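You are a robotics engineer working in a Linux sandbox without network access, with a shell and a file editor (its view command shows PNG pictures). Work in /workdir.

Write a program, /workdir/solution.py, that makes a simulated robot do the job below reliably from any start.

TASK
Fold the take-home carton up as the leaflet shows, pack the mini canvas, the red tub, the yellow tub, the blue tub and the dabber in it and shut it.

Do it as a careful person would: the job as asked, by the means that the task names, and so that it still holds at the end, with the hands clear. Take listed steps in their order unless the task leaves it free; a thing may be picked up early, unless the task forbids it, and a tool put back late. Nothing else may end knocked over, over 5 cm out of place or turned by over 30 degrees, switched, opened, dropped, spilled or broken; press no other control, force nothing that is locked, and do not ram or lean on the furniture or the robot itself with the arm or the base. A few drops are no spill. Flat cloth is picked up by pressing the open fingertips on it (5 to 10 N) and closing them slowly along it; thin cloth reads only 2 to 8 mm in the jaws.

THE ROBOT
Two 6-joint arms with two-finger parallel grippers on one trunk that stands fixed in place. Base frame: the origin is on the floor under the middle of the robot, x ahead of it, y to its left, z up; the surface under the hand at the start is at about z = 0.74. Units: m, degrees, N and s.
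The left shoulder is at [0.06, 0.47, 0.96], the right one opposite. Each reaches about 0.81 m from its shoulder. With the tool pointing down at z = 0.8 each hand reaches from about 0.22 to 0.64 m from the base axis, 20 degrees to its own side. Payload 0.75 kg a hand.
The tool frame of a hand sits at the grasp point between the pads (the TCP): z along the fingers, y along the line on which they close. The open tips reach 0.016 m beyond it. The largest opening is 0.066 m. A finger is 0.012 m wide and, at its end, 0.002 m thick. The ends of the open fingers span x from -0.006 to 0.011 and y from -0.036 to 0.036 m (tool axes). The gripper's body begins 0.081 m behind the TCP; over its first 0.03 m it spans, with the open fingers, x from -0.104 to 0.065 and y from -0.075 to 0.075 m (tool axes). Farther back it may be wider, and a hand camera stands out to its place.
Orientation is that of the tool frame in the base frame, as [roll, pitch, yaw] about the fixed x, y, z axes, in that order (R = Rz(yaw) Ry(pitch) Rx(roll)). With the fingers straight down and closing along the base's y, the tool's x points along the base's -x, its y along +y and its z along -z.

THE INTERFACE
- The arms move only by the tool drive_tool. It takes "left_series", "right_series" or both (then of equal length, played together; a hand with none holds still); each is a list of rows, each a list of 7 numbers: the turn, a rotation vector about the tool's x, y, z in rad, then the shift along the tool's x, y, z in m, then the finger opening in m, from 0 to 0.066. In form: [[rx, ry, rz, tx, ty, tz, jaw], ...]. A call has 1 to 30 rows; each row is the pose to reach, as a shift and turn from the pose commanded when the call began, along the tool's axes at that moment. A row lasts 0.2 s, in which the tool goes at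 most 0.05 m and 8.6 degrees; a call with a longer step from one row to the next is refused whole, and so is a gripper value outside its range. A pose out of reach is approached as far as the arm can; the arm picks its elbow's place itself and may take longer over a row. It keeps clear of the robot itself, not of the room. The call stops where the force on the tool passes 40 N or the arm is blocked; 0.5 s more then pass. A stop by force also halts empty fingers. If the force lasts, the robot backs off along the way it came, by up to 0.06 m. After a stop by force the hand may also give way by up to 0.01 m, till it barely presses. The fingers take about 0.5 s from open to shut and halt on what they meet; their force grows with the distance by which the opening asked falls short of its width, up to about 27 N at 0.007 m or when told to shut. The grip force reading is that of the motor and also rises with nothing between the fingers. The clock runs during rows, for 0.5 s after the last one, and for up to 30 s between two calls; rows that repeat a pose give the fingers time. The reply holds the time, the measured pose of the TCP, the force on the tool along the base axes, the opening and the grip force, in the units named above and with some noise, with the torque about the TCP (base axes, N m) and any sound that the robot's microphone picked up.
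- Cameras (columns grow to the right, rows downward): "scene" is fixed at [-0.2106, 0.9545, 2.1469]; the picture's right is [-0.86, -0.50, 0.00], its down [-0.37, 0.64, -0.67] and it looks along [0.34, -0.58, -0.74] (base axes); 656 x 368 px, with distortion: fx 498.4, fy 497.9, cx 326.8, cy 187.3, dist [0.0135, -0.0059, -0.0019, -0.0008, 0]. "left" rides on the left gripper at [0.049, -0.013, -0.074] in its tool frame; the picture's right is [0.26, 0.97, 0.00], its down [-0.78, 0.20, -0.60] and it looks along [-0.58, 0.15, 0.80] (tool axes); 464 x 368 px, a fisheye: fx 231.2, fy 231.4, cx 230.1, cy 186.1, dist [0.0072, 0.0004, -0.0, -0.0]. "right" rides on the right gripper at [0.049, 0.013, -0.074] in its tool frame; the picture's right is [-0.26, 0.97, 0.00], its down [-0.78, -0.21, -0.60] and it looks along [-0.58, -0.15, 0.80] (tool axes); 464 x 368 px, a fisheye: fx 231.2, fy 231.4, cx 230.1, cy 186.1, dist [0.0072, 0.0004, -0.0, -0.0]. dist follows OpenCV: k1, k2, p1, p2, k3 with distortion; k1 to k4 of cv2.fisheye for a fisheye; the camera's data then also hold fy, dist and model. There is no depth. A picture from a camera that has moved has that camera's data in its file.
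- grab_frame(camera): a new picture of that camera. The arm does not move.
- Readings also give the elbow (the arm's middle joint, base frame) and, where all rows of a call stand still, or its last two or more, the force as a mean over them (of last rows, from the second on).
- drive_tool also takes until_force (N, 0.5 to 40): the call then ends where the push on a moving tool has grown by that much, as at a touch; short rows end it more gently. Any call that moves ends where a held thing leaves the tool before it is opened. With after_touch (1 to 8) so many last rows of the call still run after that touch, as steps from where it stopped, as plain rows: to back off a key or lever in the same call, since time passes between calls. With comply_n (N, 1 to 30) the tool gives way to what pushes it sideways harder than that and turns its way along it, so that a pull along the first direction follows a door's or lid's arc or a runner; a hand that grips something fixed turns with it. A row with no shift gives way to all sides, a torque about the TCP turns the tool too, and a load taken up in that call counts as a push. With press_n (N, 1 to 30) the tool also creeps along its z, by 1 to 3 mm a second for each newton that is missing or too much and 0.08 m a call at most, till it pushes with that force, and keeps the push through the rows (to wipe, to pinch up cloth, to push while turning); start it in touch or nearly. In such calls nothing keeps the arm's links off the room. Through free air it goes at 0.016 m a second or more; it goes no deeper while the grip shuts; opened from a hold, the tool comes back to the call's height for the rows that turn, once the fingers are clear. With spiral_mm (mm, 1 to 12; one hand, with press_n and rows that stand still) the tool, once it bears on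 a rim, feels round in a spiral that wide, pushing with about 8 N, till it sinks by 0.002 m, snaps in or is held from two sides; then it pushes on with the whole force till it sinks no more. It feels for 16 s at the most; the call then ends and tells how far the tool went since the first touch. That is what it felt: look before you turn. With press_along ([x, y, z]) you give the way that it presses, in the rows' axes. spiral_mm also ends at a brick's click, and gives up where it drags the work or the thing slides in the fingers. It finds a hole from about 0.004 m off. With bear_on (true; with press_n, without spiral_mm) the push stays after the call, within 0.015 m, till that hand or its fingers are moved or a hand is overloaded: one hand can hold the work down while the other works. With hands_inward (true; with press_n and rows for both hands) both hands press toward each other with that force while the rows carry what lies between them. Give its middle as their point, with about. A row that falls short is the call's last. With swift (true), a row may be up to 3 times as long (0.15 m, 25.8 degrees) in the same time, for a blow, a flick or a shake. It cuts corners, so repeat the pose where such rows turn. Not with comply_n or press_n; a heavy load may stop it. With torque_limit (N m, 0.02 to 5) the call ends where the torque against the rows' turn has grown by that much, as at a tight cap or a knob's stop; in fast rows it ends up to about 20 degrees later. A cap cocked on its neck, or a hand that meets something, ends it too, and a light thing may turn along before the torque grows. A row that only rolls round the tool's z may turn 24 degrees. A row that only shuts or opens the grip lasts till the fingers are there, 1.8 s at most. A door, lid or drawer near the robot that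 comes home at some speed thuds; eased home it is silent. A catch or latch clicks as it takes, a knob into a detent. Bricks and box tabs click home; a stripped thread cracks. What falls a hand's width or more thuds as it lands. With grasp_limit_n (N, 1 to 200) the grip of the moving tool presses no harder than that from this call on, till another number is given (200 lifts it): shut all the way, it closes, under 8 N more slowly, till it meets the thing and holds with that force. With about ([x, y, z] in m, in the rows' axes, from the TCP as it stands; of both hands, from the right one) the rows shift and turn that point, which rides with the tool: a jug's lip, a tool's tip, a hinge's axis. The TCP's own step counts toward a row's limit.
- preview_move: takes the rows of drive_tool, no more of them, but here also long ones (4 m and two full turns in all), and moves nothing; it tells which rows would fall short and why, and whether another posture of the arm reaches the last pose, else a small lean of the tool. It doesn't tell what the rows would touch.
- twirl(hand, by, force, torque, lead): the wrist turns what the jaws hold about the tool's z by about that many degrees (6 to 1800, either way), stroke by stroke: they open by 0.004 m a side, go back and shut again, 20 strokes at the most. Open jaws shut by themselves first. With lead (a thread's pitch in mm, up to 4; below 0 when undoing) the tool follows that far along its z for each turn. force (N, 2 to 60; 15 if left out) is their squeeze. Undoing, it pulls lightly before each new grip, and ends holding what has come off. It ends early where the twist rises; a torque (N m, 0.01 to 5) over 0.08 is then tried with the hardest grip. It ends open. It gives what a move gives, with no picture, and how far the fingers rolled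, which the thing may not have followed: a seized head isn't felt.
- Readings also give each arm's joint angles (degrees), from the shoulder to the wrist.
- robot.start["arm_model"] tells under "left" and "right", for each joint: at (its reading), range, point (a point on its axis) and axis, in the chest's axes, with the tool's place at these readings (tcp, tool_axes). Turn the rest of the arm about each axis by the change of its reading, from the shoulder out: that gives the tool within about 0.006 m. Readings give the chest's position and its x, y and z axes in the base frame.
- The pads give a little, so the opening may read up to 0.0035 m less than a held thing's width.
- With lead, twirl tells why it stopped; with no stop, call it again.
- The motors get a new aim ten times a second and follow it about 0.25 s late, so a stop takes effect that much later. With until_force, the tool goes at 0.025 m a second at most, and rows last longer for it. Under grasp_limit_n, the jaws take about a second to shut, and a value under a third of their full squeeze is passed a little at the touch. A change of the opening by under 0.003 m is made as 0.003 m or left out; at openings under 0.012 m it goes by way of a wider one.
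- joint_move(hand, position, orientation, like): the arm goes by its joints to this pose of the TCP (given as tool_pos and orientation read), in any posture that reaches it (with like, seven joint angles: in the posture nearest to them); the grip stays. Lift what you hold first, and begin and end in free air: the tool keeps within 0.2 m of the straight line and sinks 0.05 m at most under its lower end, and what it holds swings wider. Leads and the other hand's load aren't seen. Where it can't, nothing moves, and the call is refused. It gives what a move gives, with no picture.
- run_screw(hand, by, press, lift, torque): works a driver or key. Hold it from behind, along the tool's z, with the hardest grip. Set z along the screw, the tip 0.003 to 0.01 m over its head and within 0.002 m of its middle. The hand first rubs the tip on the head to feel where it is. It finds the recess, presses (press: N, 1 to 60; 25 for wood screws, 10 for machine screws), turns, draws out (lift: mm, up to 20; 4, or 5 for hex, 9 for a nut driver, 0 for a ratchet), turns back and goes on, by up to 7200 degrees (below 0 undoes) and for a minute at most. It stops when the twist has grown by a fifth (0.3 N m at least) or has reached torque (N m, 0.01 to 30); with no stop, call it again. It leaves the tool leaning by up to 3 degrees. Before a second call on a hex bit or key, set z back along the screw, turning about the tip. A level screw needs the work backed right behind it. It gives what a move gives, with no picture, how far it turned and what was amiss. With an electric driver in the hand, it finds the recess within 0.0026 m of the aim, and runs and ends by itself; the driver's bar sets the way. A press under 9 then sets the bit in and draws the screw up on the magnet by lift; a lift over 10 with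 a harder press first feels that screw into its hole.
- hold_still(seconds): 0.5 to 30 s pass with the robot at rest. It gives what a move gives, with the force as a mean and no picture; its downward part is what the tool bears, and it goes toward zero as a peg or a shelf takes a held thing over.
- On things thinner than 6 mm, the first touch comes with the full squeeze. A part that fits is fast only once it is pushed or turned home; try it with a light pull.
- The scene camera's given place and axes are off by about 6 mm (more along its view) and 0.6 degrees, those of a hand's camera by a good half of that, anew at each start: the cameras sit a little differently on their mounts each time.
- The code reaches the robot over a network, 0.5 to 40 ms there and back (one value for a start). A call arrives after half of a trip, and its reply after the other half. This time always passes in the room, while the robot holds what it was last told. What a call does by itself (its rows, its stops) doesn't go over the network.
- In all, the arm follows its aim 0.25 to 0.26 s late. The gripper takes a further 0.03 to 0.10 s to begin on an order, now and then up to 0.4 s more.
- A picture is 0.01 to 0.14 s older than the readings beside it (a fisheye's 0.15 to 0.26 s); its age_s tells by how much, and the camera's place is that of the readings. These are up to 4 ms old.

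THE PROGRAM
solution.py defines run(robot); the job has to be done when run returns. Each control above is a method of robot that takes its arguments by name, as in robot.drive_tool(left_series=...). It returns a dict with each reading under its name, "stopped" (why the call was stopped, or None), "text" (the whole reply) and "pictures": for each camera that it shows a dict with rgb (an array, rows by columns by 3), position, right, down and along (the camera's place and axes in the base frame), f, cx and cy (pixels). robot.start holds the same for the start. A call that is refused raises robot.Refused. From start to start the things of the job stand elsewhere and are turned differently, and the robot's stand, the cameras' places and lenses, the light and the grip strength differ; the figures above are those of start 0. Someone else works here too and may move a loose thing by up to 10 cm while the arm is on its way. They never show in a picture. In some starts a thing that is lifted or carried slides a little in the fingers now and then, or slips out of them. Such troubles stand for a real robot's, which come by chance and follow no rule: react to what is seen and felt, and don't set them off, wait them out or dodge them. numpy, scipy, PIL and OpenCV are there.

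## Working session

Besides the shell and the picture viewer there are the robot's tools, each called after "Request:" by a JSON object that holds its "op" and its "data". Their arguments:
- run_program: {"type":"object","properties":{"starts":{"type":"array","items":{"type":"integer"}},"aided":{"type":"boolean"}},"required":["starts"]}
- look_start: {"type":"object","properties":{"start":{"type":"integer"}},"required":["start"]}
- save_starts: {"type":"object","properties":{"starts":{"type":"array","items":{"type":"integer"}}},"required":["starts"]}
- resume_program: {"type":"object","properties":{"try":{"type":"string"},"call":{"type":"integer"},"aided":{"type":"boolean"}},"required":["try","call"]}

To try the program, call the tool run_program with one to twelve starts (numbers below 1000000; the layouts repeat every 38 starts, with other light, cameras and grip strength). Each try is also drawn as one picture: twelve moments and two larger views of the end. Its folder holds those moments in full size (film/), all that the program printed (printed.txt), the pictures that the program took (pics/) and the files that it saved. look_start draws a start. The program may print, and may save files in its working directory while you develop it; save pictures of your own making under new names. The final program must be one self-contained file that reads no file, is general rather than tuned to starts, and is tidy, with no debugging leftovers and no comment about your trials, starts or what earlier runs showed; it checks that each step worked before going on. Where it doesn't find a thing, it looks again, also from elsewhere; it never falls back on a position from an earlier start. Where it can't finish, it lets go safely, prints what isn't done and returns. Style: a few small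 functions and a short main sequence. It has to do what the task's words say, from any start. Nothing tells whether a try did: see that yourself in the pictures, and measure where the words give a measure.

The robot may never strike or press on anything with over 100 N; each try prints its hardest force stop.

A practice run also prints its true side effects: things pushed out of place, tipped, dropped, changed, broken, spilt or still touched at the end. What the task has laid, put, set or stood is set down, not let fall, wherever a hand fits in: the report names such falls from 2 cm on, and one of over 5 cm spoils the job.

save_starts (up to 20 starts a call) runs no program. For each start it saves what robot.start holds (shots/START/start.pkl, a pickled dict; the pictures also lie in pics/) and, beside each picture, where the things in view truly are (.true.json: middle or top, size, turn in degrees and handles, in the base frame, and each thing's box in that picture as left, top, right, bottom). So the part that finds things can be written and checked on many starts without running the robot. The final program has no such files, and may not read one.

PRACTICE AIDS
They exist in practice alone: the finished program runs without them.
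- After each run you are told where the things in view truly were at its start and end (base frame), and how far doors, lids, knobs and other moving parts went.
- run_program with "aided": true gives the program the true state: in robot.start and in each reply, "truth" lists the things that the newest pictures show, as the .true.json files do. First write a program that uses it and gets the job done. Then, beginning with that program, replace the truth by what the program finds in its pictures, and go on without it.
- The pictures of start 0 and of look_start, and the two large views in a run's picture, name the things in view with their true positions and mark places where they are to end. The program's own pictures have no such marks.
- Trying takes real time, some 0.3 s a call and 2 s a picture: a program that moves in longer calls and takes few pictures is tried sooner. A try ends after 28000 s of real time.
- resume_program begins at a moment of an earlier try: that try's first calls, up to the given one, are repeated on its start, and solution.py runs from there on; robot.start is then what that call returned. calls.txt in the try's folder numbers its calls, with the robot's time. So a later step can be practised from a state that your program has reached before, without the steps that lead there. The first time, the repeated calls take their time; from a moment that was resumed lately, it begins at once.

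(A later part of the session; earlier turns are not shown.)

```bash
cd /workdir; cat src/01_geo.py src/02_kin.py src/03_model.py src/04_view.py src/06_find.py
```

```text
"""Folds the take-home carton, packs the art things in it and shuts it.

The hand cameras keep track of the carton's place, its crease angles and the arms' own errors. Each fold is made by one
hand while the other holds the carton down, and is looked at afterwards and repeated if need be. Folded card springs
back, so every flap is taken well past the angle at which it is to stay.

Poses are 4 x 4 matrices in metres; angles are in degrees; places on the carton are in millimetres.
"""
import collections
import itertools
import re
import time

import cv2
import numpy as np
from scipy.spatial import ConvexHull
from scipy.spatial.transform import Rotation

HANDS = ('left', 'right')
X, Y, Z = np.eye(3)
OUTWARD = {'left': Y, 'right': -Y}
STILL = np.zeros(3)
TABLE_Z = 0.74


class Upset(Exception):
    """A move did not go as planned."""


class GaveUp(Exception):
    """The job can't be finished."""


# ---------------------------------------------------------------- Geometry

def sind(angle): return np.sin(np.radians(angle))
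def cosd(angle): return np.cos(np.radians(angle))
def way(angle): return np.exp(1j * np.radians(angle))
def norm(v): return np.linalg.norm(v, axis=-1)
def unit(v): return np.asarray(v, float) / (np.linalg.norm(v) + 1e-12)
def rot(axis, angle): return cv2.Rodrigues(unit(axis) * np.radians(angle))[0]
def inv(T): return pose(T[:3, :3].T, -T[:3, :3].T @ T[:3, 3])
def apply(T, points): return np.asarray(points) @ T[:3, :3].T + T[:3, 3]
def yaw_of(T): return np.degrees(np.arctan2(T[1, 0], T[0, 0]))
def on_table(x, y, yaw): return pose(rot(Z, yaw), [x, y, TABLE_Z])
def shifted(T, shift): return pose(T[:3, :3], T[:3, 3] + shift)
def raised(T, mm): return shifted(T, Z * mm / 1000)
def turn_between(A, B): return Rotation.from_matrix(B[:3, :3] @ A[:3, :3].T).as_rotvec()
def turned(T, turn, shift): return pose(cv2.Rodrigues(turn)[0] @ T[:3, :3], T[:3, 3] + shift)
def between(A, B, t): return turned(A, turn_between(A, B) * t, (B - A)[:3, 3] * t)
def steps(start, end, size): return np.linspace(start, end, int(abs(end - start) / size) + 2)
def other(hand): return HANDS[hand == 'left']


def pose(R, place):
    T = np.eye(4)
    T[:3, :3], T[:3, 3] = R, place
    return T


def about(point, axis, angle):
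    turn = rot(axis, angle)
    return pose(turn, point - turn @ point)


def downward(closing):
    """The tool's axes with the fingers straight down, closing along a level direction."""
    return np.column_stack([np.cross(Z, closing), closing, -Z])


# ---------------------------------------------------------------- The arms' build

SHOULDER = {'left': np.array([0.06, 0.47, 0.96]), 'right': np.array([0.06, -0.47, 0.96])}
UPPER, KINK, FORE, HAND = np.hypot(0.3, 0.06), np.degrees(np.arctan(0.2)), 0.3, 0.1997
TOOL = np.array([[0, 0, 1], [0, 1, 0], [-1, 0, 0.]])
SENSE = {'left': np.array([-1, 1, 1, -1, 1, -1]), 'right': np.ones(6)}
JOINT_RANGE = np.array([[-174, -103, 22, -174, -104, -174], [174, 69, 177, 174, 125, 174]])
OPEN = 0.066
TIP = np.array([0.0037, 0, 0.016])
FINGER = np.array([(-1.2, 0, 16), (8.6, 0, 16), (8.6, 2.2, 16), (21, 18, -28), (28, 27, -50), (19, 28, -52), (16, 26, -76),
                   (19, 8, -89), (-27, 0, -60)]) / 1000
BULK = np.array([(0, y, -92, 23) for y in (-56, -28, 0, 28, 56)]
                + [(-76, 0, -120, 33), (-35, 0, -120, 33), (42, -10, -88, 24), (42, 10, -88, 24), (0, 0, -160, 36), (0, 0, -200, 40)]) / 1000


def chain(hand, q):
    """The tool's pose at these joint angles, and each joint's point and axis."""
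    waist, shoulder = rot(Z, q[0]), SHOULDER[hand]
    elbow = shoulder + waist @ rot(Y, q[1] + KINK) @ Z * UPPER
    fore = waist @ rot(Y, q[1] + q[2] - 90)
    wrist, rolled = elbow + fore[:, 0] * FORE, fore @ rot(X, q[3])
    last = rolled @ rot(Y, q[4]) @ rot(X, q[5])
    return (pose(last @ TOOL, wrist + last[:, 0] * HAND), np.array([shoulder, shoulder, elbow, wrist, wrist, wrist]),
            np.array([Z, waist[:, 1], waist[:, 1], fore[:, 0], rolled[:, 1], last[:, 0]]))


def to_wrist(hand, T):
    return T[:3, 3] - HAND * T[:3, 2] - SHOULDER[hand]


def solve(hand, T):
    """The joint angles that bring the tool to a pose, or as near as the stretched arm gets."""
    d = to_wrist(hand, T)
    waist = np.degrees(np.arctan2(d[1], d[0]))
    bend = np.degrees(np.arccos(np.clip((d @ d - UPPER ** 2 - FORE ** 2) / (2 * UPPER * FORE), -1, 0.987)))
    lean = np.degrees(np.arctan2(np.hypot(d[0], d[1]), d[2])) - np.angle(UPPER + FORE * way(bend), deg=True)
    M = (rot(Z, waist) @ rot(Y, lean + bend - 90)).T @ T[:3, :3] @ TOOL.T
    wrist = np.degrees([np.arctan2(M[1, 0], -M[2, 0]), np.arccos(np.clip(M[0, 0], -1, 1)), np.arctan2(M[0, 1], M[0, 2])])
    return np.array([waist, lean - KINK, bend + KINK, *wrist])


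def jacobian(hand, q):
    """The tool's turn and shift for each joint's turn, and for a plain shift."""
    T, points, axes = chain(hand, q)
    return np.block([[axes.T, np.zeros((3, 3))], [np.cross(axes, T[:3, 3] - points).T, np.eye(3)]])


def fingertips(T, gap):
    return apply(T, [TIP - Y * gap / 2, TIP + Y * gap / 2])


def balls(hand, T):
    """Centres and radii of spheres that cover a gripper's body and its forearm."""
    elbow, wrist = chain(hand, solve(hand, T))[1][2:4]
    return np.vstack([apply(T, BULK[:, :3]), np.linspace(elbow, wrist, 6)[:-1]]), np.r_[BULK[:, 3], [0.04] * 5]


def comfort(hand, poses):
    """How many degrees the arm has left to its nearest limit on its way through these poses."""
    q = np.unwrap([solve(hand, T) for T in poses], period=360, axis=0).T
    beyond = np.clip(norm([to_wrist(hand, T) for T in poses]) - 0.604, 0, None)
    return np.min([70 - q[1], (q[2] - 25) / 2 - 300 * beyond, (176 - q[2]) / 2, q[4] - 12, 126 - q[4], *(175 - abs(q[[3, 5]])) / 2])


# ---------------------------------------------------------------- The carton's build
# Its frame lies under the middle of the base, with y toward the lid. L and R are its left and right as seen from the front
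# wall; fear and bear are the front and back ears.

CARD = 0.0028
SPAN = dict(side=48.5, front=48.2, top=6.8, inner=44.6, back=48., lid=183.2, wing=40.6, flap=38.7)
SLOTS = [np.array([(k * 33, -92.1), (k * 69.5, -92.1), (k * 69.5, -87.3), (k * 33, -87.3)][::-k]) / 1000 for k in (-1, 1)]


def cut_blank():
    """For each panel its parent, a point on its crease, the crease's axis and its outline on the flat blank."""
    middle = dict(base=(None, 0, 1, [(91.5, -96.5), (91.5, 96.5)]),
                  front=('base', -96.5, -1, [(93.6, -144.7), (93.6, -96.5)]),
                  top=('front', -144.7, -1, [(89.7, -151.5), (90, -144.7)]),
                  inner=('top', -151.5, -1, [(32.5, -196.1), (35, -199), (66, -199), (68.5, -196.1), (86.6, -196.1), (89.7, -151.5)]),
                  back=('base', 96.5, 1, [(92, 96.5), (92, 144.5)]),
                  lid=('back', 144.5, 1, [(86.7, 144.5), (86.7, 327.7)]),
                  flap=('lid', 327.7, 1, [(81.5, 327.7), (69.5, 366.4)]))
    right = dict(side=('base', (91.5, 0), (0, -1), [(91.5, -93.3), (140, -93.3), (140, 93.3), (91.5, 93.3)]),
                 fear=('side', (0, -93.3), (-1, 0), [(95.3, -152), (128, -152), (138.1, -133), (138.1, -93.3), (95.3, -93.3)]),
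                 bear=('side', (0, 93.3), (1, 0), [(95.3, 93.3), (138.1, 93.3), (138.1, 128), (128, 147.1), (95.3, 147.1)]),
                 wing=('lid', (86.7, 0), (0, -1), [(86.7, 149.2), (97, 152.4), (107, 160.6), (117, 173.6), (127.3, 193), (127.3, 304.5), (86.7, 320.2)]))
    panels = {name: (parent, (0, y), (sense, 0), half + [(-u, v) for u, v in half[::-1]]) for name, (parent, y, sense, half) in middle.items()}
    for (end, k), (name, (parent, point, axis, outline)) in itertools.product((('L', -1), ('R', 1)), right.items()):
        panels[name + end] = parent + end * (parent in right), (k * point[0], point[1]), (axis[0], k * axis[1]), [(k * u, v) for u, v in outline][::k]
    return {name: (parent, np.array([*point, 500 * CARD]) / 1000, np.array([*axis, 0.]), np.array(outline) / 1000)
            for name, (parent, point, axis, outline) in panels.items()}


PANELS = cut_blank()
NAMES = list(PANELS)
HINGES = NAMES[1:]


def lineage(name):
    return [] if name == 'base' else lineage(PANELS[name][0]) + [name]


def fold(angles):
    """Each panel's pose in the carton's frame at these crease angles."""
    frames = {'base': np.eye(4)}
    for name in HINGES:
        parent, point, axis, _ = PANELS[name]
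        frames[name] = frames[parent] @ about(point, axis, angles.get(name, 0.))
    return frames


def hull(outline):
    """Outward normals and distances of the lines that bound an outline."""
    planes = ConvexHull(outline).equations
    return planes[:, :2], -planes[:, 2]


def beyond(bounds, points):
    """How far points lie outside a hull, seen from above; below 0 inside it."""
    return (points[..., :2] @ bounds[0].T - bounds[1]).max(-1)


MOVED_BY = np.array([[hinge in lineage(name) for hinge in HINGES] for name in NAMES])
HULLS = [hull(PANELS[name][3]) for name in NAMES]


def border_points():
    """Points along the panels' borders: panel, place, outward normal, and the panel that is creased on there (or -1)."""
    found = []
    for i, name in enumerate(NAMES):
        for outline in [PANELS[name][3]] + SLOTS * (name == 'base'):
            for a, b in zip(outline, np.roll(outline, -1, 0)):
                out, count = unit([(b - a)[1], -(b - a)[0]]), round(norm(b - a) / 0.005)
                for p in a + np.outer(np.arange(count) + 0.5, b - a) / max(count, 1):
                    joined = [j for j, bounds in enumerate(HULLS) if j != i and beyond(bounds, p + 0.0005 * out) < 0]
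                    if not joined or joined[0] > i:
                        found += [(i, (*p, z), (*out, 0), joined[0] if joined else -1) for z in (0, CARD)]
    return [np.array(column) for column in zip(*found)]


EDGE_PANEL, EDGE_POINT, EDGE_OUT, EDGE_CREASE = border_points()


def panel_hits(frames, eye, points):
    """For each panel, where the line of sight to each point meets it (1 is at the point), or inf."""
    hits = np.full((len(NAMES), len(points)), np.inf)
    for i, bounds in enumerate(HULLS):
        start = apply(inv(frames[i]), eye)
        ray = apply(inv(frames[i]), points) - start
        for z in (0.0003, CARD - 0.0003):
            t = (z - start[2]) / np.where(abs(ray[:, 2]) < 1e-9, 1e-9, ray[:, 2])
            hits[i] = np.minimum(hits[i], np.where((beyond(bounds, start + ray * t[:, None]) < -0.0003) & (t > 0), t, np.inf))
    return hits


# ---------------------------------------------------------------- The hand cameras

class Camera:
    """A hand camera: its fisheye lens, and its mount on the tool as fitted to the fingers in its picture."""

    def __init__(self, picture, tool, gap):
        self.f = np.array([picture['f'], picture.get('fy', picture['f'])])
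        self.centre = np.array([picture['cx'], picture['cy']])
        self.bend = [*np.asarray(picture.get('dist', []), float)[3::-1], 1]
        axes = Rotation.from_matrix(np.column_stack([picture['right'], picture['down'], picture['along']])).as_matrix()
        self.mount = self.fit_mount(picture['rgb'].max(2), inv(tool) @ pose(axes, picture['position']), gap)
        self.tint = np.zeros(3)

    def project(self, points, eye):
        p = apply(inv(eye), points)
        off_axis = np.hypot(p[..., 0], p[..., 1]) + 1e-12
        angle = np.arctan2(off_axis, p[..., 2])
        return p[..., :2] * (angle * np.polyval(self.bend, angle * angle) / off_axis)[..., None] * self.f + self.centre

    @staticmethod
    def finger_edges(gap):
        """Points on the fingers' outlines, with the direction of each."""
        lines = [((-1.18, .03, 16), (-.346, .092, -1), np.linspace(2, 50, 20), 1), ((-1.18, .03, 16), (1, 0, 0), np.linspace(1.95, 7.8, 6), -1),
                 ((8.57, 2.2, 16), (.209, .406, -1), np.linspace(2, 35, 20), -1)]
        both = [((np.add(start, np.multiply(along, d)) / 1000 + Y * gap / 2) * [1, k, 1], np.multiply(along, [1, k, 1]) * k * sense)
                for k in (-1, 1) for start, along, spread, sense in lines for d in spread]
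        return map(np.array, zip(*both))

    def fit_mount(self, grey, given, gap):
        points, along = self.finger_edges(gap)
        x, prior = np.zeros(6), np.diag(np.repeat([0.005, 0.0035], 3) ** -2)
        def seen(x, shift=0.): return self.project(points + shift, turned(given, x[:3], x[3:]))
        for reach in (25, 15, 8, 4, 3, 2):
            uv = seen(x)
            normal = (seen(x, along * 1e-4) - uv)[:, ::-1] * [-1, 1]
            normal /= norm(normal)[:, None]
            d = np.arange(-reach - 1, reach + 1.01, 0.5)
            lines = (uv[:, None] + normal[:, None] * d[:, None]).astype(np.float32)
            smooth = cv2.GaussianBlur(np.minimum(grey, 255 if reach < 5 else 110).astype(np.float32), (0, 0), 0.7)
            profile, d = cv2.remap(smooth, lines[..., 0], lines[..., 1], cv2.INTER_LINEAR), d[1:-1]
            rise = np.clip(profile[:, 2:] - profile[:, :-2], 0, None)
            from_dark = rise * (profile[:, 1:-1] < 170)
            peak = (from_dark * np.exp(-0.5 * (d / reach) ** 2)).argmax(1)
            mass = (rise * (abs(np.arange(len(d)) - peak[:, None]) <= 3)) ** 2
            found = uv + normal * (mass @ d / (mass.sum(1) + 1e-9))[:, None]
            for _ in range(6):
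                miss, *nudged = [((seen(x + 1e-5 * e) - found) * normal).sum(1) for e in np.eye(7, 6, -1)]
                J = (nudged - miss).T / 1e-5
                weight = (from_dark.max(1) > 5) / (max(0.5, reach / 4) ** 2 + miss ** 2)
                x = x - np.linalg.solve(J.T @ (J * weight[:, None]) + prior, J.T @ (weight * miss) + prior @ x)
        return turned(given, x[:3], x[3:])


class View:
    """A hand camera's picture with the arm's readings; blind marks the fingers and whatever is too dark to judge."""

    def __init__(self, rgb, camera, arm):
        self.rgb, self.camera, self.hand, self.read, self.q = rgb, camera, arm.hand, arm.read, arm.q
        self.eye = arm.read @ camera.mount
        self.fingers = np.zeros(rgb.shape[:2], np.uint8)
        cv2.circle(self.fingers, tuple(map(int, camera.centre)), 550, 1, 640)
        for k in (-1, 1):
            finger = camera.project((FINGER + Y * arm.gap / 2) * [1, k, 1], camera.mount)
            cv2.fillConvexPoly(self.fingers, cv2.convexHull(finger.astype(np.int32)), 1)
        light = np.percentile(rgb[self.fingers == 0][:, 0], 85)
        dark = cv2.morphologyEx((rgb.max(2) < 0.33 * light).astype(np.uint8), cv2.MORPH_OPEN, np.ones((6, 6)))
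        self.blind = cv2.dilate(dark | self.fingers, np.ones((7, 7))).astype(np.float32)
        self.log = np.log(rgb.astype(np.float32) + 8)
        self.shade, self.warmth = np.log(rgb[..., 0] + np.float32(0.25 * light)), self.log[..., 0] - self.log[..., 1]

    def edge_profiles(self, uv, normal, kind, outline, reach):
        """Shifts along each edge's normal, how strongly the picture shows the edge at each, and which edges are hidden."""
        fine = 2 if reach < 8 else 1
        d, two = np.arange(-reach - 2, reach + 2.1, 1 / fine), 2 * fine

        def sample(image, aside, border=0):
            lines = (uv[:, None] + normal[:, None] * d[:, None] + aside * normal[:, None, ::-1] * [1, -1]).astype(np.float32)
            return cv2.remap(image, lines[..., 0], lines[..., 1], cv2.INTER_LINEAR, borderValue=border)

        def across(image, blur):
            image = cv2.GaussianBlur(image, (0, 0), blur + reach / 25)
            profile = sum(sample(image, aside) for aside in (-2, 0, 2)) / 3
            return profile, profile[:, fine:-3 * fine] - profile[:, 3 * fine:-fine]

        shade, drop = across(self.shade, 0.6)
        groove = np.minimum(shade[:, :-2 * two], shade[:, 2 * two:]) - shade[:, two:-two]
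        strength = np.choose(kind[:, None], [drop, -drop, 1.5 * abs(drop), 3 * groove])
        strength = np.maximum(strength, outline[:, None] * np.maximum(0.4 * abs(drop), 2 * (across(self.warmth, 1.2)[1] - 0.012)))
        hidden = sample(self.blind, 0, 1)[:, two:-two] > 0
        return d[two:-two], np.where(hidden, 0, strength), hidden[:, hidden.shape[1] // 2]


# ---------------------------------------------------------------- Finding things by their colours

# By how much redder (a), yellower (b) and brighter (v) than the table they are, in logarithms.
COLOURS = dict(table=lambda a, b, v: (abs(a) < .035) & (abs(b) < .08) & (v < .3),
               card=lambda a, b, v: ((a > .04) | (v > .3)) & (a < .18) & (abs(b) < .16),
               board=lambda a, b, v: (a > .2) & (a < .55) & (b > .08) & (b < .65),
               wood=lambda a, b, v: (a > .2) & (a < .55) & (b > .15) & (b < .65) & (v > -.36),
               dark=lambda a, b, v: (a < .2) & (abs(b) < .25) & (v < -.45),
               red=lambda a, b, v: a > .62,
               yellow=lambda a, b, v: (a > -.02) & (a < .5) & (b > .45) & (b > .3 + 1.1 * a),
               blue=lambda a, b, v: (a < .12) & (b < -.33),
               sky=lambda a, b, v: (a < .06) & (b < -.09 + np.clip(v, 0, .13)) & (b > -.42) & (v > -.2),
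               grass=lambda a, b, v: (a < .17) & (b > .35))


def prism(outline, low, high): return np.array([(x, y, z) for x, y in outline for z in (low, high)]) / 1000
def block(x0, x1, y0, y1, low, high): return prism(itertools.product((x0, x1), (y0, y1)), low, high)
def carton_shape(angles): return [('card', apply(F, prism(PANELS[name][3] * 1000, 0, CARD * 1000))) for name, F in fold(angles).items()]


TUB = prism([(18 * cosd(a), 18 * sind(a)) for a in range(0, 360, 30)], 0, 20)
BOARD = block(-120, 120, -45, 45, 0, 6)
BOARD_HULL = hull(BOARD[::2, :2])
SHAPES = {'mini canvas': [('sky', block(-35, 35, 4, 25, 16, 16)), ('grass', block(-35, 35, -25, 2, 16, 16))],
          'red tub': [('red', TUB)], 'yellow tub': [('yellow', TUB)], 'blue tub': [('blue', TUB)],
          'dabber': [('wood', block(-45, 24, -7.5, 7.5, 8.5, 8.5)), ('dark', block(26, 45, -8, 8, 8.5, 8.5))]}


def table_tint(views):
    """The table's colour in one camera: the greener of the plain greys ahead."""
    ahead, found = np.array([*itertools.product(np.arange(0.36, 0.75, 0.006), np.arange(-0.6, 0.6, 0.006), [TABLE_Z])]), []
    for view in views:
        uv = view.camera.project(ahead, view.eye)
        u, v = uv[norm(uv - view.camera.centre) < 175].astype(int).T
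        colour = cv2.blur(view.log, (3, 3))[v, u]
        colour = colour[(colour.min(1) > 4.2) & (np.ptp(colour, axis=1) < 0.4)]
        green = colour[:, 1] - colour[:, 0]
        found.append(colour[green.argsort()[int(0.6 * len(green)):]])
    colour = np.vstack(found)
    return np.median(colour - colour.mean(1, keepdims=True), 0)


def evidence(view, colour):
    """For each pixel 1 where it has this colour, -1 where it has another and 0 where that can't be told."""
    c = cv2.GaussianBlur(view.log, (0, 0), 0.8) - view.camera.tint
    a, b, v = c[..., 0] - c[..., 1], c[..., 1] - c[..., 2], c.mean(2)
    table = COLOURS['table'](a, b, 0) & (view.blind == 0) & (view.rgb.max(2) < 240)
    v = v - np.median(v[table] if table.sum() > 2000 else v[view.blind == 0] - 0.3)
    unknown = (view.fingers > 0) | COLOURS['dark'](a, b, v + 0.25) & (colour != 'dark')
    return np.where(unknown, 0, 2. * COLOURS[colour](a, b, v) - 1).astype(np.float32)


def plan_view(view, colour, centre, cells, size):
    """The evidence for a colour as it falls on the level plane through centre; rows run along x."""
    k = np.arange(-cells, cells + 1) * size
    uv = view.camera.project(centre + np.stack(np.broadcast_arrays(k[:, None], k, 0.), -1), view.eye).astype(np.float32)
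    return cv2.remap(evidence(view, colour), uv[..., 0], uv[..., 1], cv2.INTER_LINEAR)


def find(views, shape, near, reach, yaws, size):
    """Where on the level of near a shape's coloured parts match these views best: a score of up to 1, and the pose."""
    points, colours = np.vstack([part for _, part in shape]), {colour for colour, _ in shape}
    centre, cells = near + Z * np.median(points[:, 2]), int(reach / size)
    half = int((norm(points[:, :2]).max() + 0.6 * np.ptp(points[:, 2])) / size) + 8
    plans, best = [{colour: plan_view(view, colour, centre, cells + half, size) for colour in colours} for view in views], (-np.inf, None)
    for yaw in yaws:
        sums = dict.fromkeys(colours, 0)
        for view, plan in zip(views, plans):
            eye, masks = view.eye[:3, 3], {colour: np.zeros((2 * half + 1,) * 2, np.float32) for colour in colours}
            for colour, part in shape:
                rays = part @ rot(Z, yaw).T + near - eye
                cast = (eye - centre + rays * (centre[2] - eye[2]) / np.minimum(rays[:, 2:], -0.02)) / size + half
                cv2.fillConvexPoly(masks[colour], cv2.convexHull((cast[:, 1::-1] * 16).astype(np.int32)), 1, shift=4)
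            whole = np.max([*masks.values()], 0)
            around = cv2.dilate(whole, np.ones((11, 11))) - whole
            for colour, mask in masks.items():
                sums[colour] += np.array([cv2.matchTemplate(seen, area / (area.sum() + 1e-3), cv2.TM_CCORR)
                                          for area in (mask, around) for seen in (np.maximum(plan[colour], 0), abs(plan[colour]))])
        each = [hit / (seen + 0.15) - (spilt + 0.05) / (seen_around + 0.1) for hit, seen, spilt, seen_around in sums.values()]
        score = (np.mean(each, 0) + np.min(each, 0)) / 2
        if score.max() > best[0]:
            i, j = np.unravel_index(score.argmax(), score.shape)
            best = score.max(), pose(rot(Z, yaw), near + size * np.array([i - cells, j - cells, 0]))
    return best


def table_edge(views):
    """How far ahead the table begins."""
    rows = sum(plan_view(view, 'table', np.array([0.3, 0, TABLE_Z]), 125, 0.004) for view in views).sum(1)
    return 0.3 + (np.convolve(rows, [1] * 6 + [-1] * 6, 'same')[90:150].argmax() - 35.5) * 0.004
```

```bash
cd /workdir; cat src/07_rig.py
```

```text
# ---------------------------------------------------------------- Moving the soft arms
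# A row is a true pose of the tool, a finger opening and the force with which the hand is to push there.

STIFFNESS = np.radians([58, 175, 150, 60, 37, 10])
FRICTION = np.array([0.2, 0.85, 0.5, 0.6, 0.35, 0.75])
SAG = np.array([0, -0.25, 0.1, 0, 0, 0])
STAND = np.array([0.177, 0.836])  # x and z of the front top edge of the robot's own stand
PARK = {hand: pose(downward(Y), [0.33, 0, 0.93] + 0.33 * OUTWARD[hand]) for hand in HANDS}


class Arm:
    """One arm's readings and commands."""

    def __init__(self, hand, reply):
        self.hand, self.jaw, self.load = hand, OPEN, None
        self.take(reply)
        self.restart()

    def take(self, reply):
        turn, place, joints, force, self.gap, self.grip = (
            reply[f'{self.hand}_{key}'] for key in ('orientation', 'tool_pos', 'joint angles', 'wrist_force', 'finger_gap', 'grasp_force'))
        self.read = pose(Rotation.from_euler('xyz', turn, degrees=True).as_matrix(), place)
        self.q, self.force = np.delete(joints, 2) * SENSE[self.hand], np.array(force)

    def restart(self):
        self.command, self.goal, self.aimed, self.push = self.read, self.read, self.q, STILL
        self.slack, self.trim = np.zeros(6), np.zeros(6)

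    def opening(self):
        return self.jaw if self.load else OPEN

    def catch_up(self, share=1., most=2):
        """Adds to the next commands what the arm has fallen short by."""
        J = jacobian(self.hand, self.q)[:, :6] * np.repeat([0.1, 1], 3)[:, None]
        miss = np.r_[0.1 * turn_between(self.read, self.goal), (self.goal - self.read)[:3, 3]]
        short = np.degrees(np.linalg.solve(J.T @ J + 1e-4 * np.eye(6), J.T @ miss))
        self.trim, self.aimed = self.trim + np.clip(share * short, -most, most), self.aimed - short

    def order(self, T, push):
        """The pose to command so that the arm comes to T, in spite of its friction, while it pushes with this force."""
        q = np.clip(self.aimed + (solve(self.hand, T) - self.aimed + 180) % 360 - 180, *JOINT_RANGE)
        self.slack = np.clip(self.slack + (q - self.aimed) / 0.3, -1, 1)
        self.aimed, self.goal, self.push = q, T, push
        give = self.slack * FRICTION + SAG + self.trim + push @ jacobian(self.hand, q)[3:, :6] / STIFFNESS
        return chain(self.hand, np.clip(q + give, *JOINT_RANGE))[0]


def way_points(starts, goals):
    """Even steps from one set of poses to another, turning as the joints would."""
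    ends = {hand: (starts[hand], T, solve(hand, starts[hand]), solve(hand, T)) for hand, T in goals.items()}
    size = max(max(abs(q1 - q0).max() / 18, norm((B - A)[:3, 3]) / 0.07, norm(turn_between(A, B)) / 0.3) for A, B, q0, q1 in ends.values())
    return [{hand: pose(chain(hand, q0 + (q1 - q0) * t)[0][:3, :3], (A + (B - A) * t)[:3, 3]) for hand, (A, B, q0, q1) in ends.items()}
            for t in np.linspace(0, 1, int(size + 1.95))[1:]]


def self_room(centres, radii, beside):
    """The least distance in mm from some spheres to the robot's stand and to the spheres of the other arm."""
    gaps = [(norm(centres[:, None] - others) - sizes).min(1) - 0.015 for others, sizes in beside]
    return 1000 * (np.min([norm(np.clip(centres[:, [0, 2]] - STAND, 0, None)), *gaps], 0) - radii).min()


class Rig:
    """The robot, and what is known of the things in front of it."""

    def __init__(self, robot):
        self.robot, self.belief = robot, Belief()
        self.arm = {hand: Arm(hand, robot.start) for hand in HANDS}
        self.camera = {hand: Camera(robot.start['pictures'][hand], arm.read, arm.gap) for hand, arm in self.arm.items()}
        self.near_edge, self.far_edge, self.boards, self.things, self.inside = 0., 0.615, [], {}, {}
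        self.clicks, self.locked, self.outcomes = 0, {}, []
        self.doing, self.tried, self.bars = None, collections.Counter(), {}

    def tool(self, hand): return self.belief.true_tool(hand, self.arm[hand].read, self.arm[hand].q)
    def wanted(self, hand): return self.belief.true_tool(hand, self.arm[hand].goal, self.arm[hand].aimed)
    def as_read(self, hand, T): return self.belief.true_tool(hand, T, solve(hand, T), -1)
    def angle(self, *names): return sum(self.belief.angles()[name] for name in names)
    def wait(self, seconds): self.take(self.robot.hold_still(seconds=seconds))

    def take(self, reply):
        """Notes a reply. The tabs' clicks tell that the tray is locked; an arm's errors drift as it moves and as its load changes."""
        self.clicks += sum(line.count('click') for line in reply['text'].split('\n') if 'heard' in line)
        if self.clicks >= len(SLOTS):
            self.locked = TRAY
        for hand, arm in self.arm.items():
            q, force = arm.q, arm.force
            arm.take(reply)
            moved = abs(arm.q - q)
            unrest = min(moved.max() / 3, 1) + norm(arm.force - force) / 15 * (moved.max() > 0.15)
            drift = np.radians(0.006 * moved + unrest * np.array([0.05, 0.05, 0.07, 0.2, 0.2, 0.2]))
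            self.belief.loosen(Belief.ARM[hand], [*drift, *[min(moved.max(), 30) * 2e-5] * 3])

    def views(self, hands):
        time.sleep(0.25)
        return [View(self.robot.grab_frame(camera=hand)['pictures'][hand]['rgb'], self.camera[hand], self.arm[hand]) for hand in hands]

    def adopt(self, views, beliefs):
        """Takes over the one of these beliefs that fits the views best, if it fits at all."""
        best = max((belief.seeing(views) for belief in beliefs), key=lambda belief: belief.score)
        self.told(views, beliefs, best) #dev
        if best.share > 0.5:
            self.belief = best
        for view in views:
            view.eye = self.belief.eye(view)
        return self.belief is best

    def check(self, *hands, guesses=({},), shift=0.002):
        """Looks at the carton, which may have been pushed by about shift, and will only go on if it is recognised."""
        views = self.views(hands)
        for doubt in (shift, 0.01 + shift):
            self.adopt(views, [self.belief.jostled(doubt).guessing(guess) for guess in guesses])
            if self.belief.views is views and self.belief.share > 0.65:
                break
        if self.belief.views is not views:
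            raise Upset('the carton does not look as expected')

    def room(self, hand, T, panels=(), beside=()):
        """The least distance in mm from an arm to the table, the leaflet, these panels, the boards, the robot's stand and the other arm."""
        centres, radii = balls(hand, T)
        x, y, z = centres.T
        gaps = [z - TABLE_Z, np.maximum(self.far_edge + 0.36 * (z - TABLE_Z) - x, abs(y) - 0.22)]
        for frame, bounds in zip(panels, HULLS):
            p = apply(inv(frame), centres)
            gaps.append(np.hypot(np.clip(beyond(bounds, p), 0, None), p[:, 2]))
        return min(1000 * (np.min(gaps, 0) - radii).min(), self.off_boards(centres, radii), self_room(centres, radii, beside))

    def off_boards(self, points, radii=0.):
        """The least distance in mm from these points or spheres to the boards and what lies on them."""
        gaps = [np.maximum(beyond(BOARD_HULL, apply(inv(board), points)), points[:, 2] - TABLE_Z - 0.026) - radii for board in self.boards]
        return 1000 * np.min(gaps, initial=1)

    def send(self, rows, **options):
        """Plays rows of commanded pose and opening, split so that no step and no call is too long."""
        even, limit = {hand: [] for hand in rows}, 3 if options.get('swift') else 1
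        for step in zip(*(zip([(self.arm[hand].command,)] + series, series) for hand, series in rows.items())):
            count = int(max(max(norm((b[0] - a[0])[:3, 3]) / 0.049, norm(turn_between(a[0], b[0])) / 0.148) for a, b in step) / limit) + 1
            for hand, (a, b) in zip(rows, step):
                even[hand] += [(between(a[0], b[0], (i + 1) / count), b[1]) for i in range(count)]
        while even[hand]:
            done = self.play({hand: series[:30] for hand, series in even.items()}, options)
            rest = {hand: series[done:] for hand, series in even.items()}
            if done < min(30, len(even[hand])):
                return self.send(rest, **options)
            even = rest

    def play(self, rows, options):
        """Makes one call and returns how many rows it took. Card that slips from the fingers ends a call, but is no upset."""
        call = {}
        for hand, series in rows.items():
            arm = self.arm[hand]
            local = [(inv(arm.command) @ T, float(np.clip(jaw, 0, OPEN))) for T, jaw in series]
            call[hand + '_series'] = [[*Rotation.from_matrix(T[:3, :3]).as_rotvec().tolist(), *T[:3, 3].tolist(), jaw] for T, jaw in local]
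        try:
            reply = self.robot.drive_tool(**call, **options)
        except self.robot.Refused as refusal:
            raise Upset(refusal) from None
        self.take(reply)
        slipped = re.search(r'row (\d+).*left the tool', reply['stopped'] or '')
        for hand, series in rows.items():
            arm = self.arm[hand]
            arm.command, arm.jaw = arm.read if slipped else series[-1][0], series[-1][1]
        if slipped and not any(arm.load for arm in self.arm.values()):
            return int(slipped[1]) - 1
        if reply['stopped'] or 'out of reach' in reply['text']:
            for hand in rows:
                self.arm[hand].restart()
            raise Upset(reply['stopped'] or 'a pose was out of reach')
        return len(series)

    def drive(self, plans, step=0.03, turn=7., jaws_first=False, **options):
        """Takes each hand through its rows, all together and in even steps. In a row without a pose the hand stays."""
        rows, knots = {hand: [] for hand in plans}, []
        jaws_first = jaws_first and any(abs(plan[0][1] - self.arm[hand].jaw) > 0.008 for hand, plan in plans.items())
        for hand, plan in plans.items():
            arm = self.arm[hand]
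            rows[hand] += [(arm.command, plan[0][1])] * bool(jaws_first)
            line = [(arm.goal, plan[0][1] if jaws_first else arm.jaw, arm.push)]
            line += [(arm.goal if T is None else self.as_read(hand, T), jaw, push) for T, jaw, push in plan]
            knots.append(zip(line, line[1:]))
        for ends in zip(*knots):
            count = int(max(max(norm((b[0] - a[0])[:3, 3]) / step, np.degrees(norm(turn_between(a[0], b[0]))) / turn) for a, b in ends)) + 1
            for (hand, (a, b)), t in itertools.product(zip(plans, ends), np.arange(1, count + 1) / count):
                rows[hand].append((self.arm[hand].order(between(a[0], b[0], t), a[2] + (b[2] - a[2]) * t), a[1] + (b[1] - a[1]) * t))
        self.send(rows, **options)

    def enter(self, rows, within=0.002):
        """Brings hands exactly to these rows, which lie in free air."""
        grip = {} if any(self.arm[hand].load for hand in rows) else dict(grasp_limit_n=200)
        self.drive({hand: [row] for hand, row in rows.items()}, jaws_first=True, **grip)
        off = [hand for hand, row in rows.items() if norm(apply(row[0], TIP) - apply(self.tool(hand), TIP)) > within
               or norm(turn_between(self.tool(hand), row[0])) > 15 * within]
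        for hand in off:
            self.arm[hand].catch_up()
        if off:
            self.drive({hand: [rows[hand]] for hand in off})

    def above(self, T, height):
        """A pose raised by at least height in mm, and so far that open fingers clear the card even if the arm sags."""
        card = self.belief.points()
        lacking = [card[norm(card[:, :2] - tip[:2]) < 0.04, 2].max(initial=0) + 0.03 - tip[2] for tip in fingertips(T, OPEN)]
        return raised(T, max(height, 1000 * max(lacking)))

    def travel(self, goals):
        """Up, across and down through free air, as high and as wide of the other hand as it takes. A hand without a goal parks."""
        goals, starts = {**PARK, **goals}, {hand: self.wanted(hand) for hand in HANDS}
        card, panels = self.belief.points(), self.belief.frames()

        def aloft(hand, T, higher, wider):
            line = np.linspace(apply(starts[hand], TIP), apply(goals[hand], TIP), 12)
            ceiling = card[norm(card[:, None, :2] - line[:, :2]).min(1) < 0.07, 2].max(initial=0.795) + 0.035 + higher
            return shifted(T, Z * max(0, ceiling - apply(T, TIP)[2]) + wider * OUTWARD[hand])

        routes = []
        for detour in ((0, 0), (0, 0.04), (0.04, 0), (0.04, 0.04), (0.04, 0.09), (0.09, 0.09)):
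            up, over = ({hand: aloft(hand, T, *detour) for hand, T in poses.items()} for poses in (starts, goals))
            across = way_points(up, over)
            play = min((self.room(hand, at[hand], panels, [balls(other(hand), at[other(hand)])]) for at in across[:-1] for hand in HANDS), default=99)
            routes.append((play, way_points(starts, up) + across + way_points(over, goals) if len(across) > 1 else way_points(starts, goals)))
            if play > 8:
                break
        route = max(routes, key=lambda option: option[0])[1] or [goals]
        for arm in self.arm.values():
            arm.trim = np.zeros(6)
        self.drive({hand: [(at[hand], arm.opening(), STILL) for at in route] for hand, arm in self.arm.items()}, 0.1, 22, swift=True)

    def withdraw(self, hands=HANDS):
        """Lifts hands straight off the work and opens them."""
        plans = {}
        for hand in hands:
            arm, T = self.arm[hand], self.wanted(hand)
            clear = self.above(T, 0)
            top = raised(clear, max(0, 1000 * (TABLE_Z + 0.1 - apply(clear, TIP)[2])))
            if (top - T)[2, 3] > 0.004 or arm.jaw < arm.opening():
                arm.trim = np.zeros(6)
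                plans[hand] = [(between(T, clear, 0.15), arm.jaw, STILL), (clear, arm.jaw, STILL), (top, arm.opening(), STILL)]
        if plans:
            self.drive(plans, 0.045)

    def retreat(self):
        """Lets go of the card and lifts one hand after the other after an upset, and brings the commands back in step with the arms."""
        for aside in (0, 0.04, 0.04, 0.04):
            try:
                for hand in sorted(HANDS, key=lambda hand: -apply(self.tool(hand), TIP)[2]):
                    arm, T = self.arm[hand], self.tool(hand)
                    jaw = arm.jaw if arm.load or arm.gap < 0.0015 else max(arm.jaw, arm.gap + 0.016)
                    top = shifted(raised(T, max(15, 1000 * (0.87 - T[2, 3]))), aside * (X * (T[0, 3] < 0.34) + 0.4 * OUTWARD[hand]))
                    arm.trim = np.zeros(6)
                    self.drive({hand: [(at, jaw, STILL) for at in (T, T, raised(T, 15), top)]})
                for hand, arm in self.arm.items():
                    q = np.clip(solve(hand, arm.read), *JOINT_RANGE)
                    T = chain(hand, q)[0]
                    turn, like = Rotation.from_matrix(T[:3, :3]).as_euler('xyz', degrees=True), np.insert(q * SENSE[hand], 2, 0)
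                    self.take(self.robot.joint_move(hand=hand, position=T[:3, 3].tolist(), orientation=turn.tolist(), like=like.tolist()))
                    arm.restart()
                    arm.command = T
                return
            except (Upset, self.robot.Refused):
                continue
```

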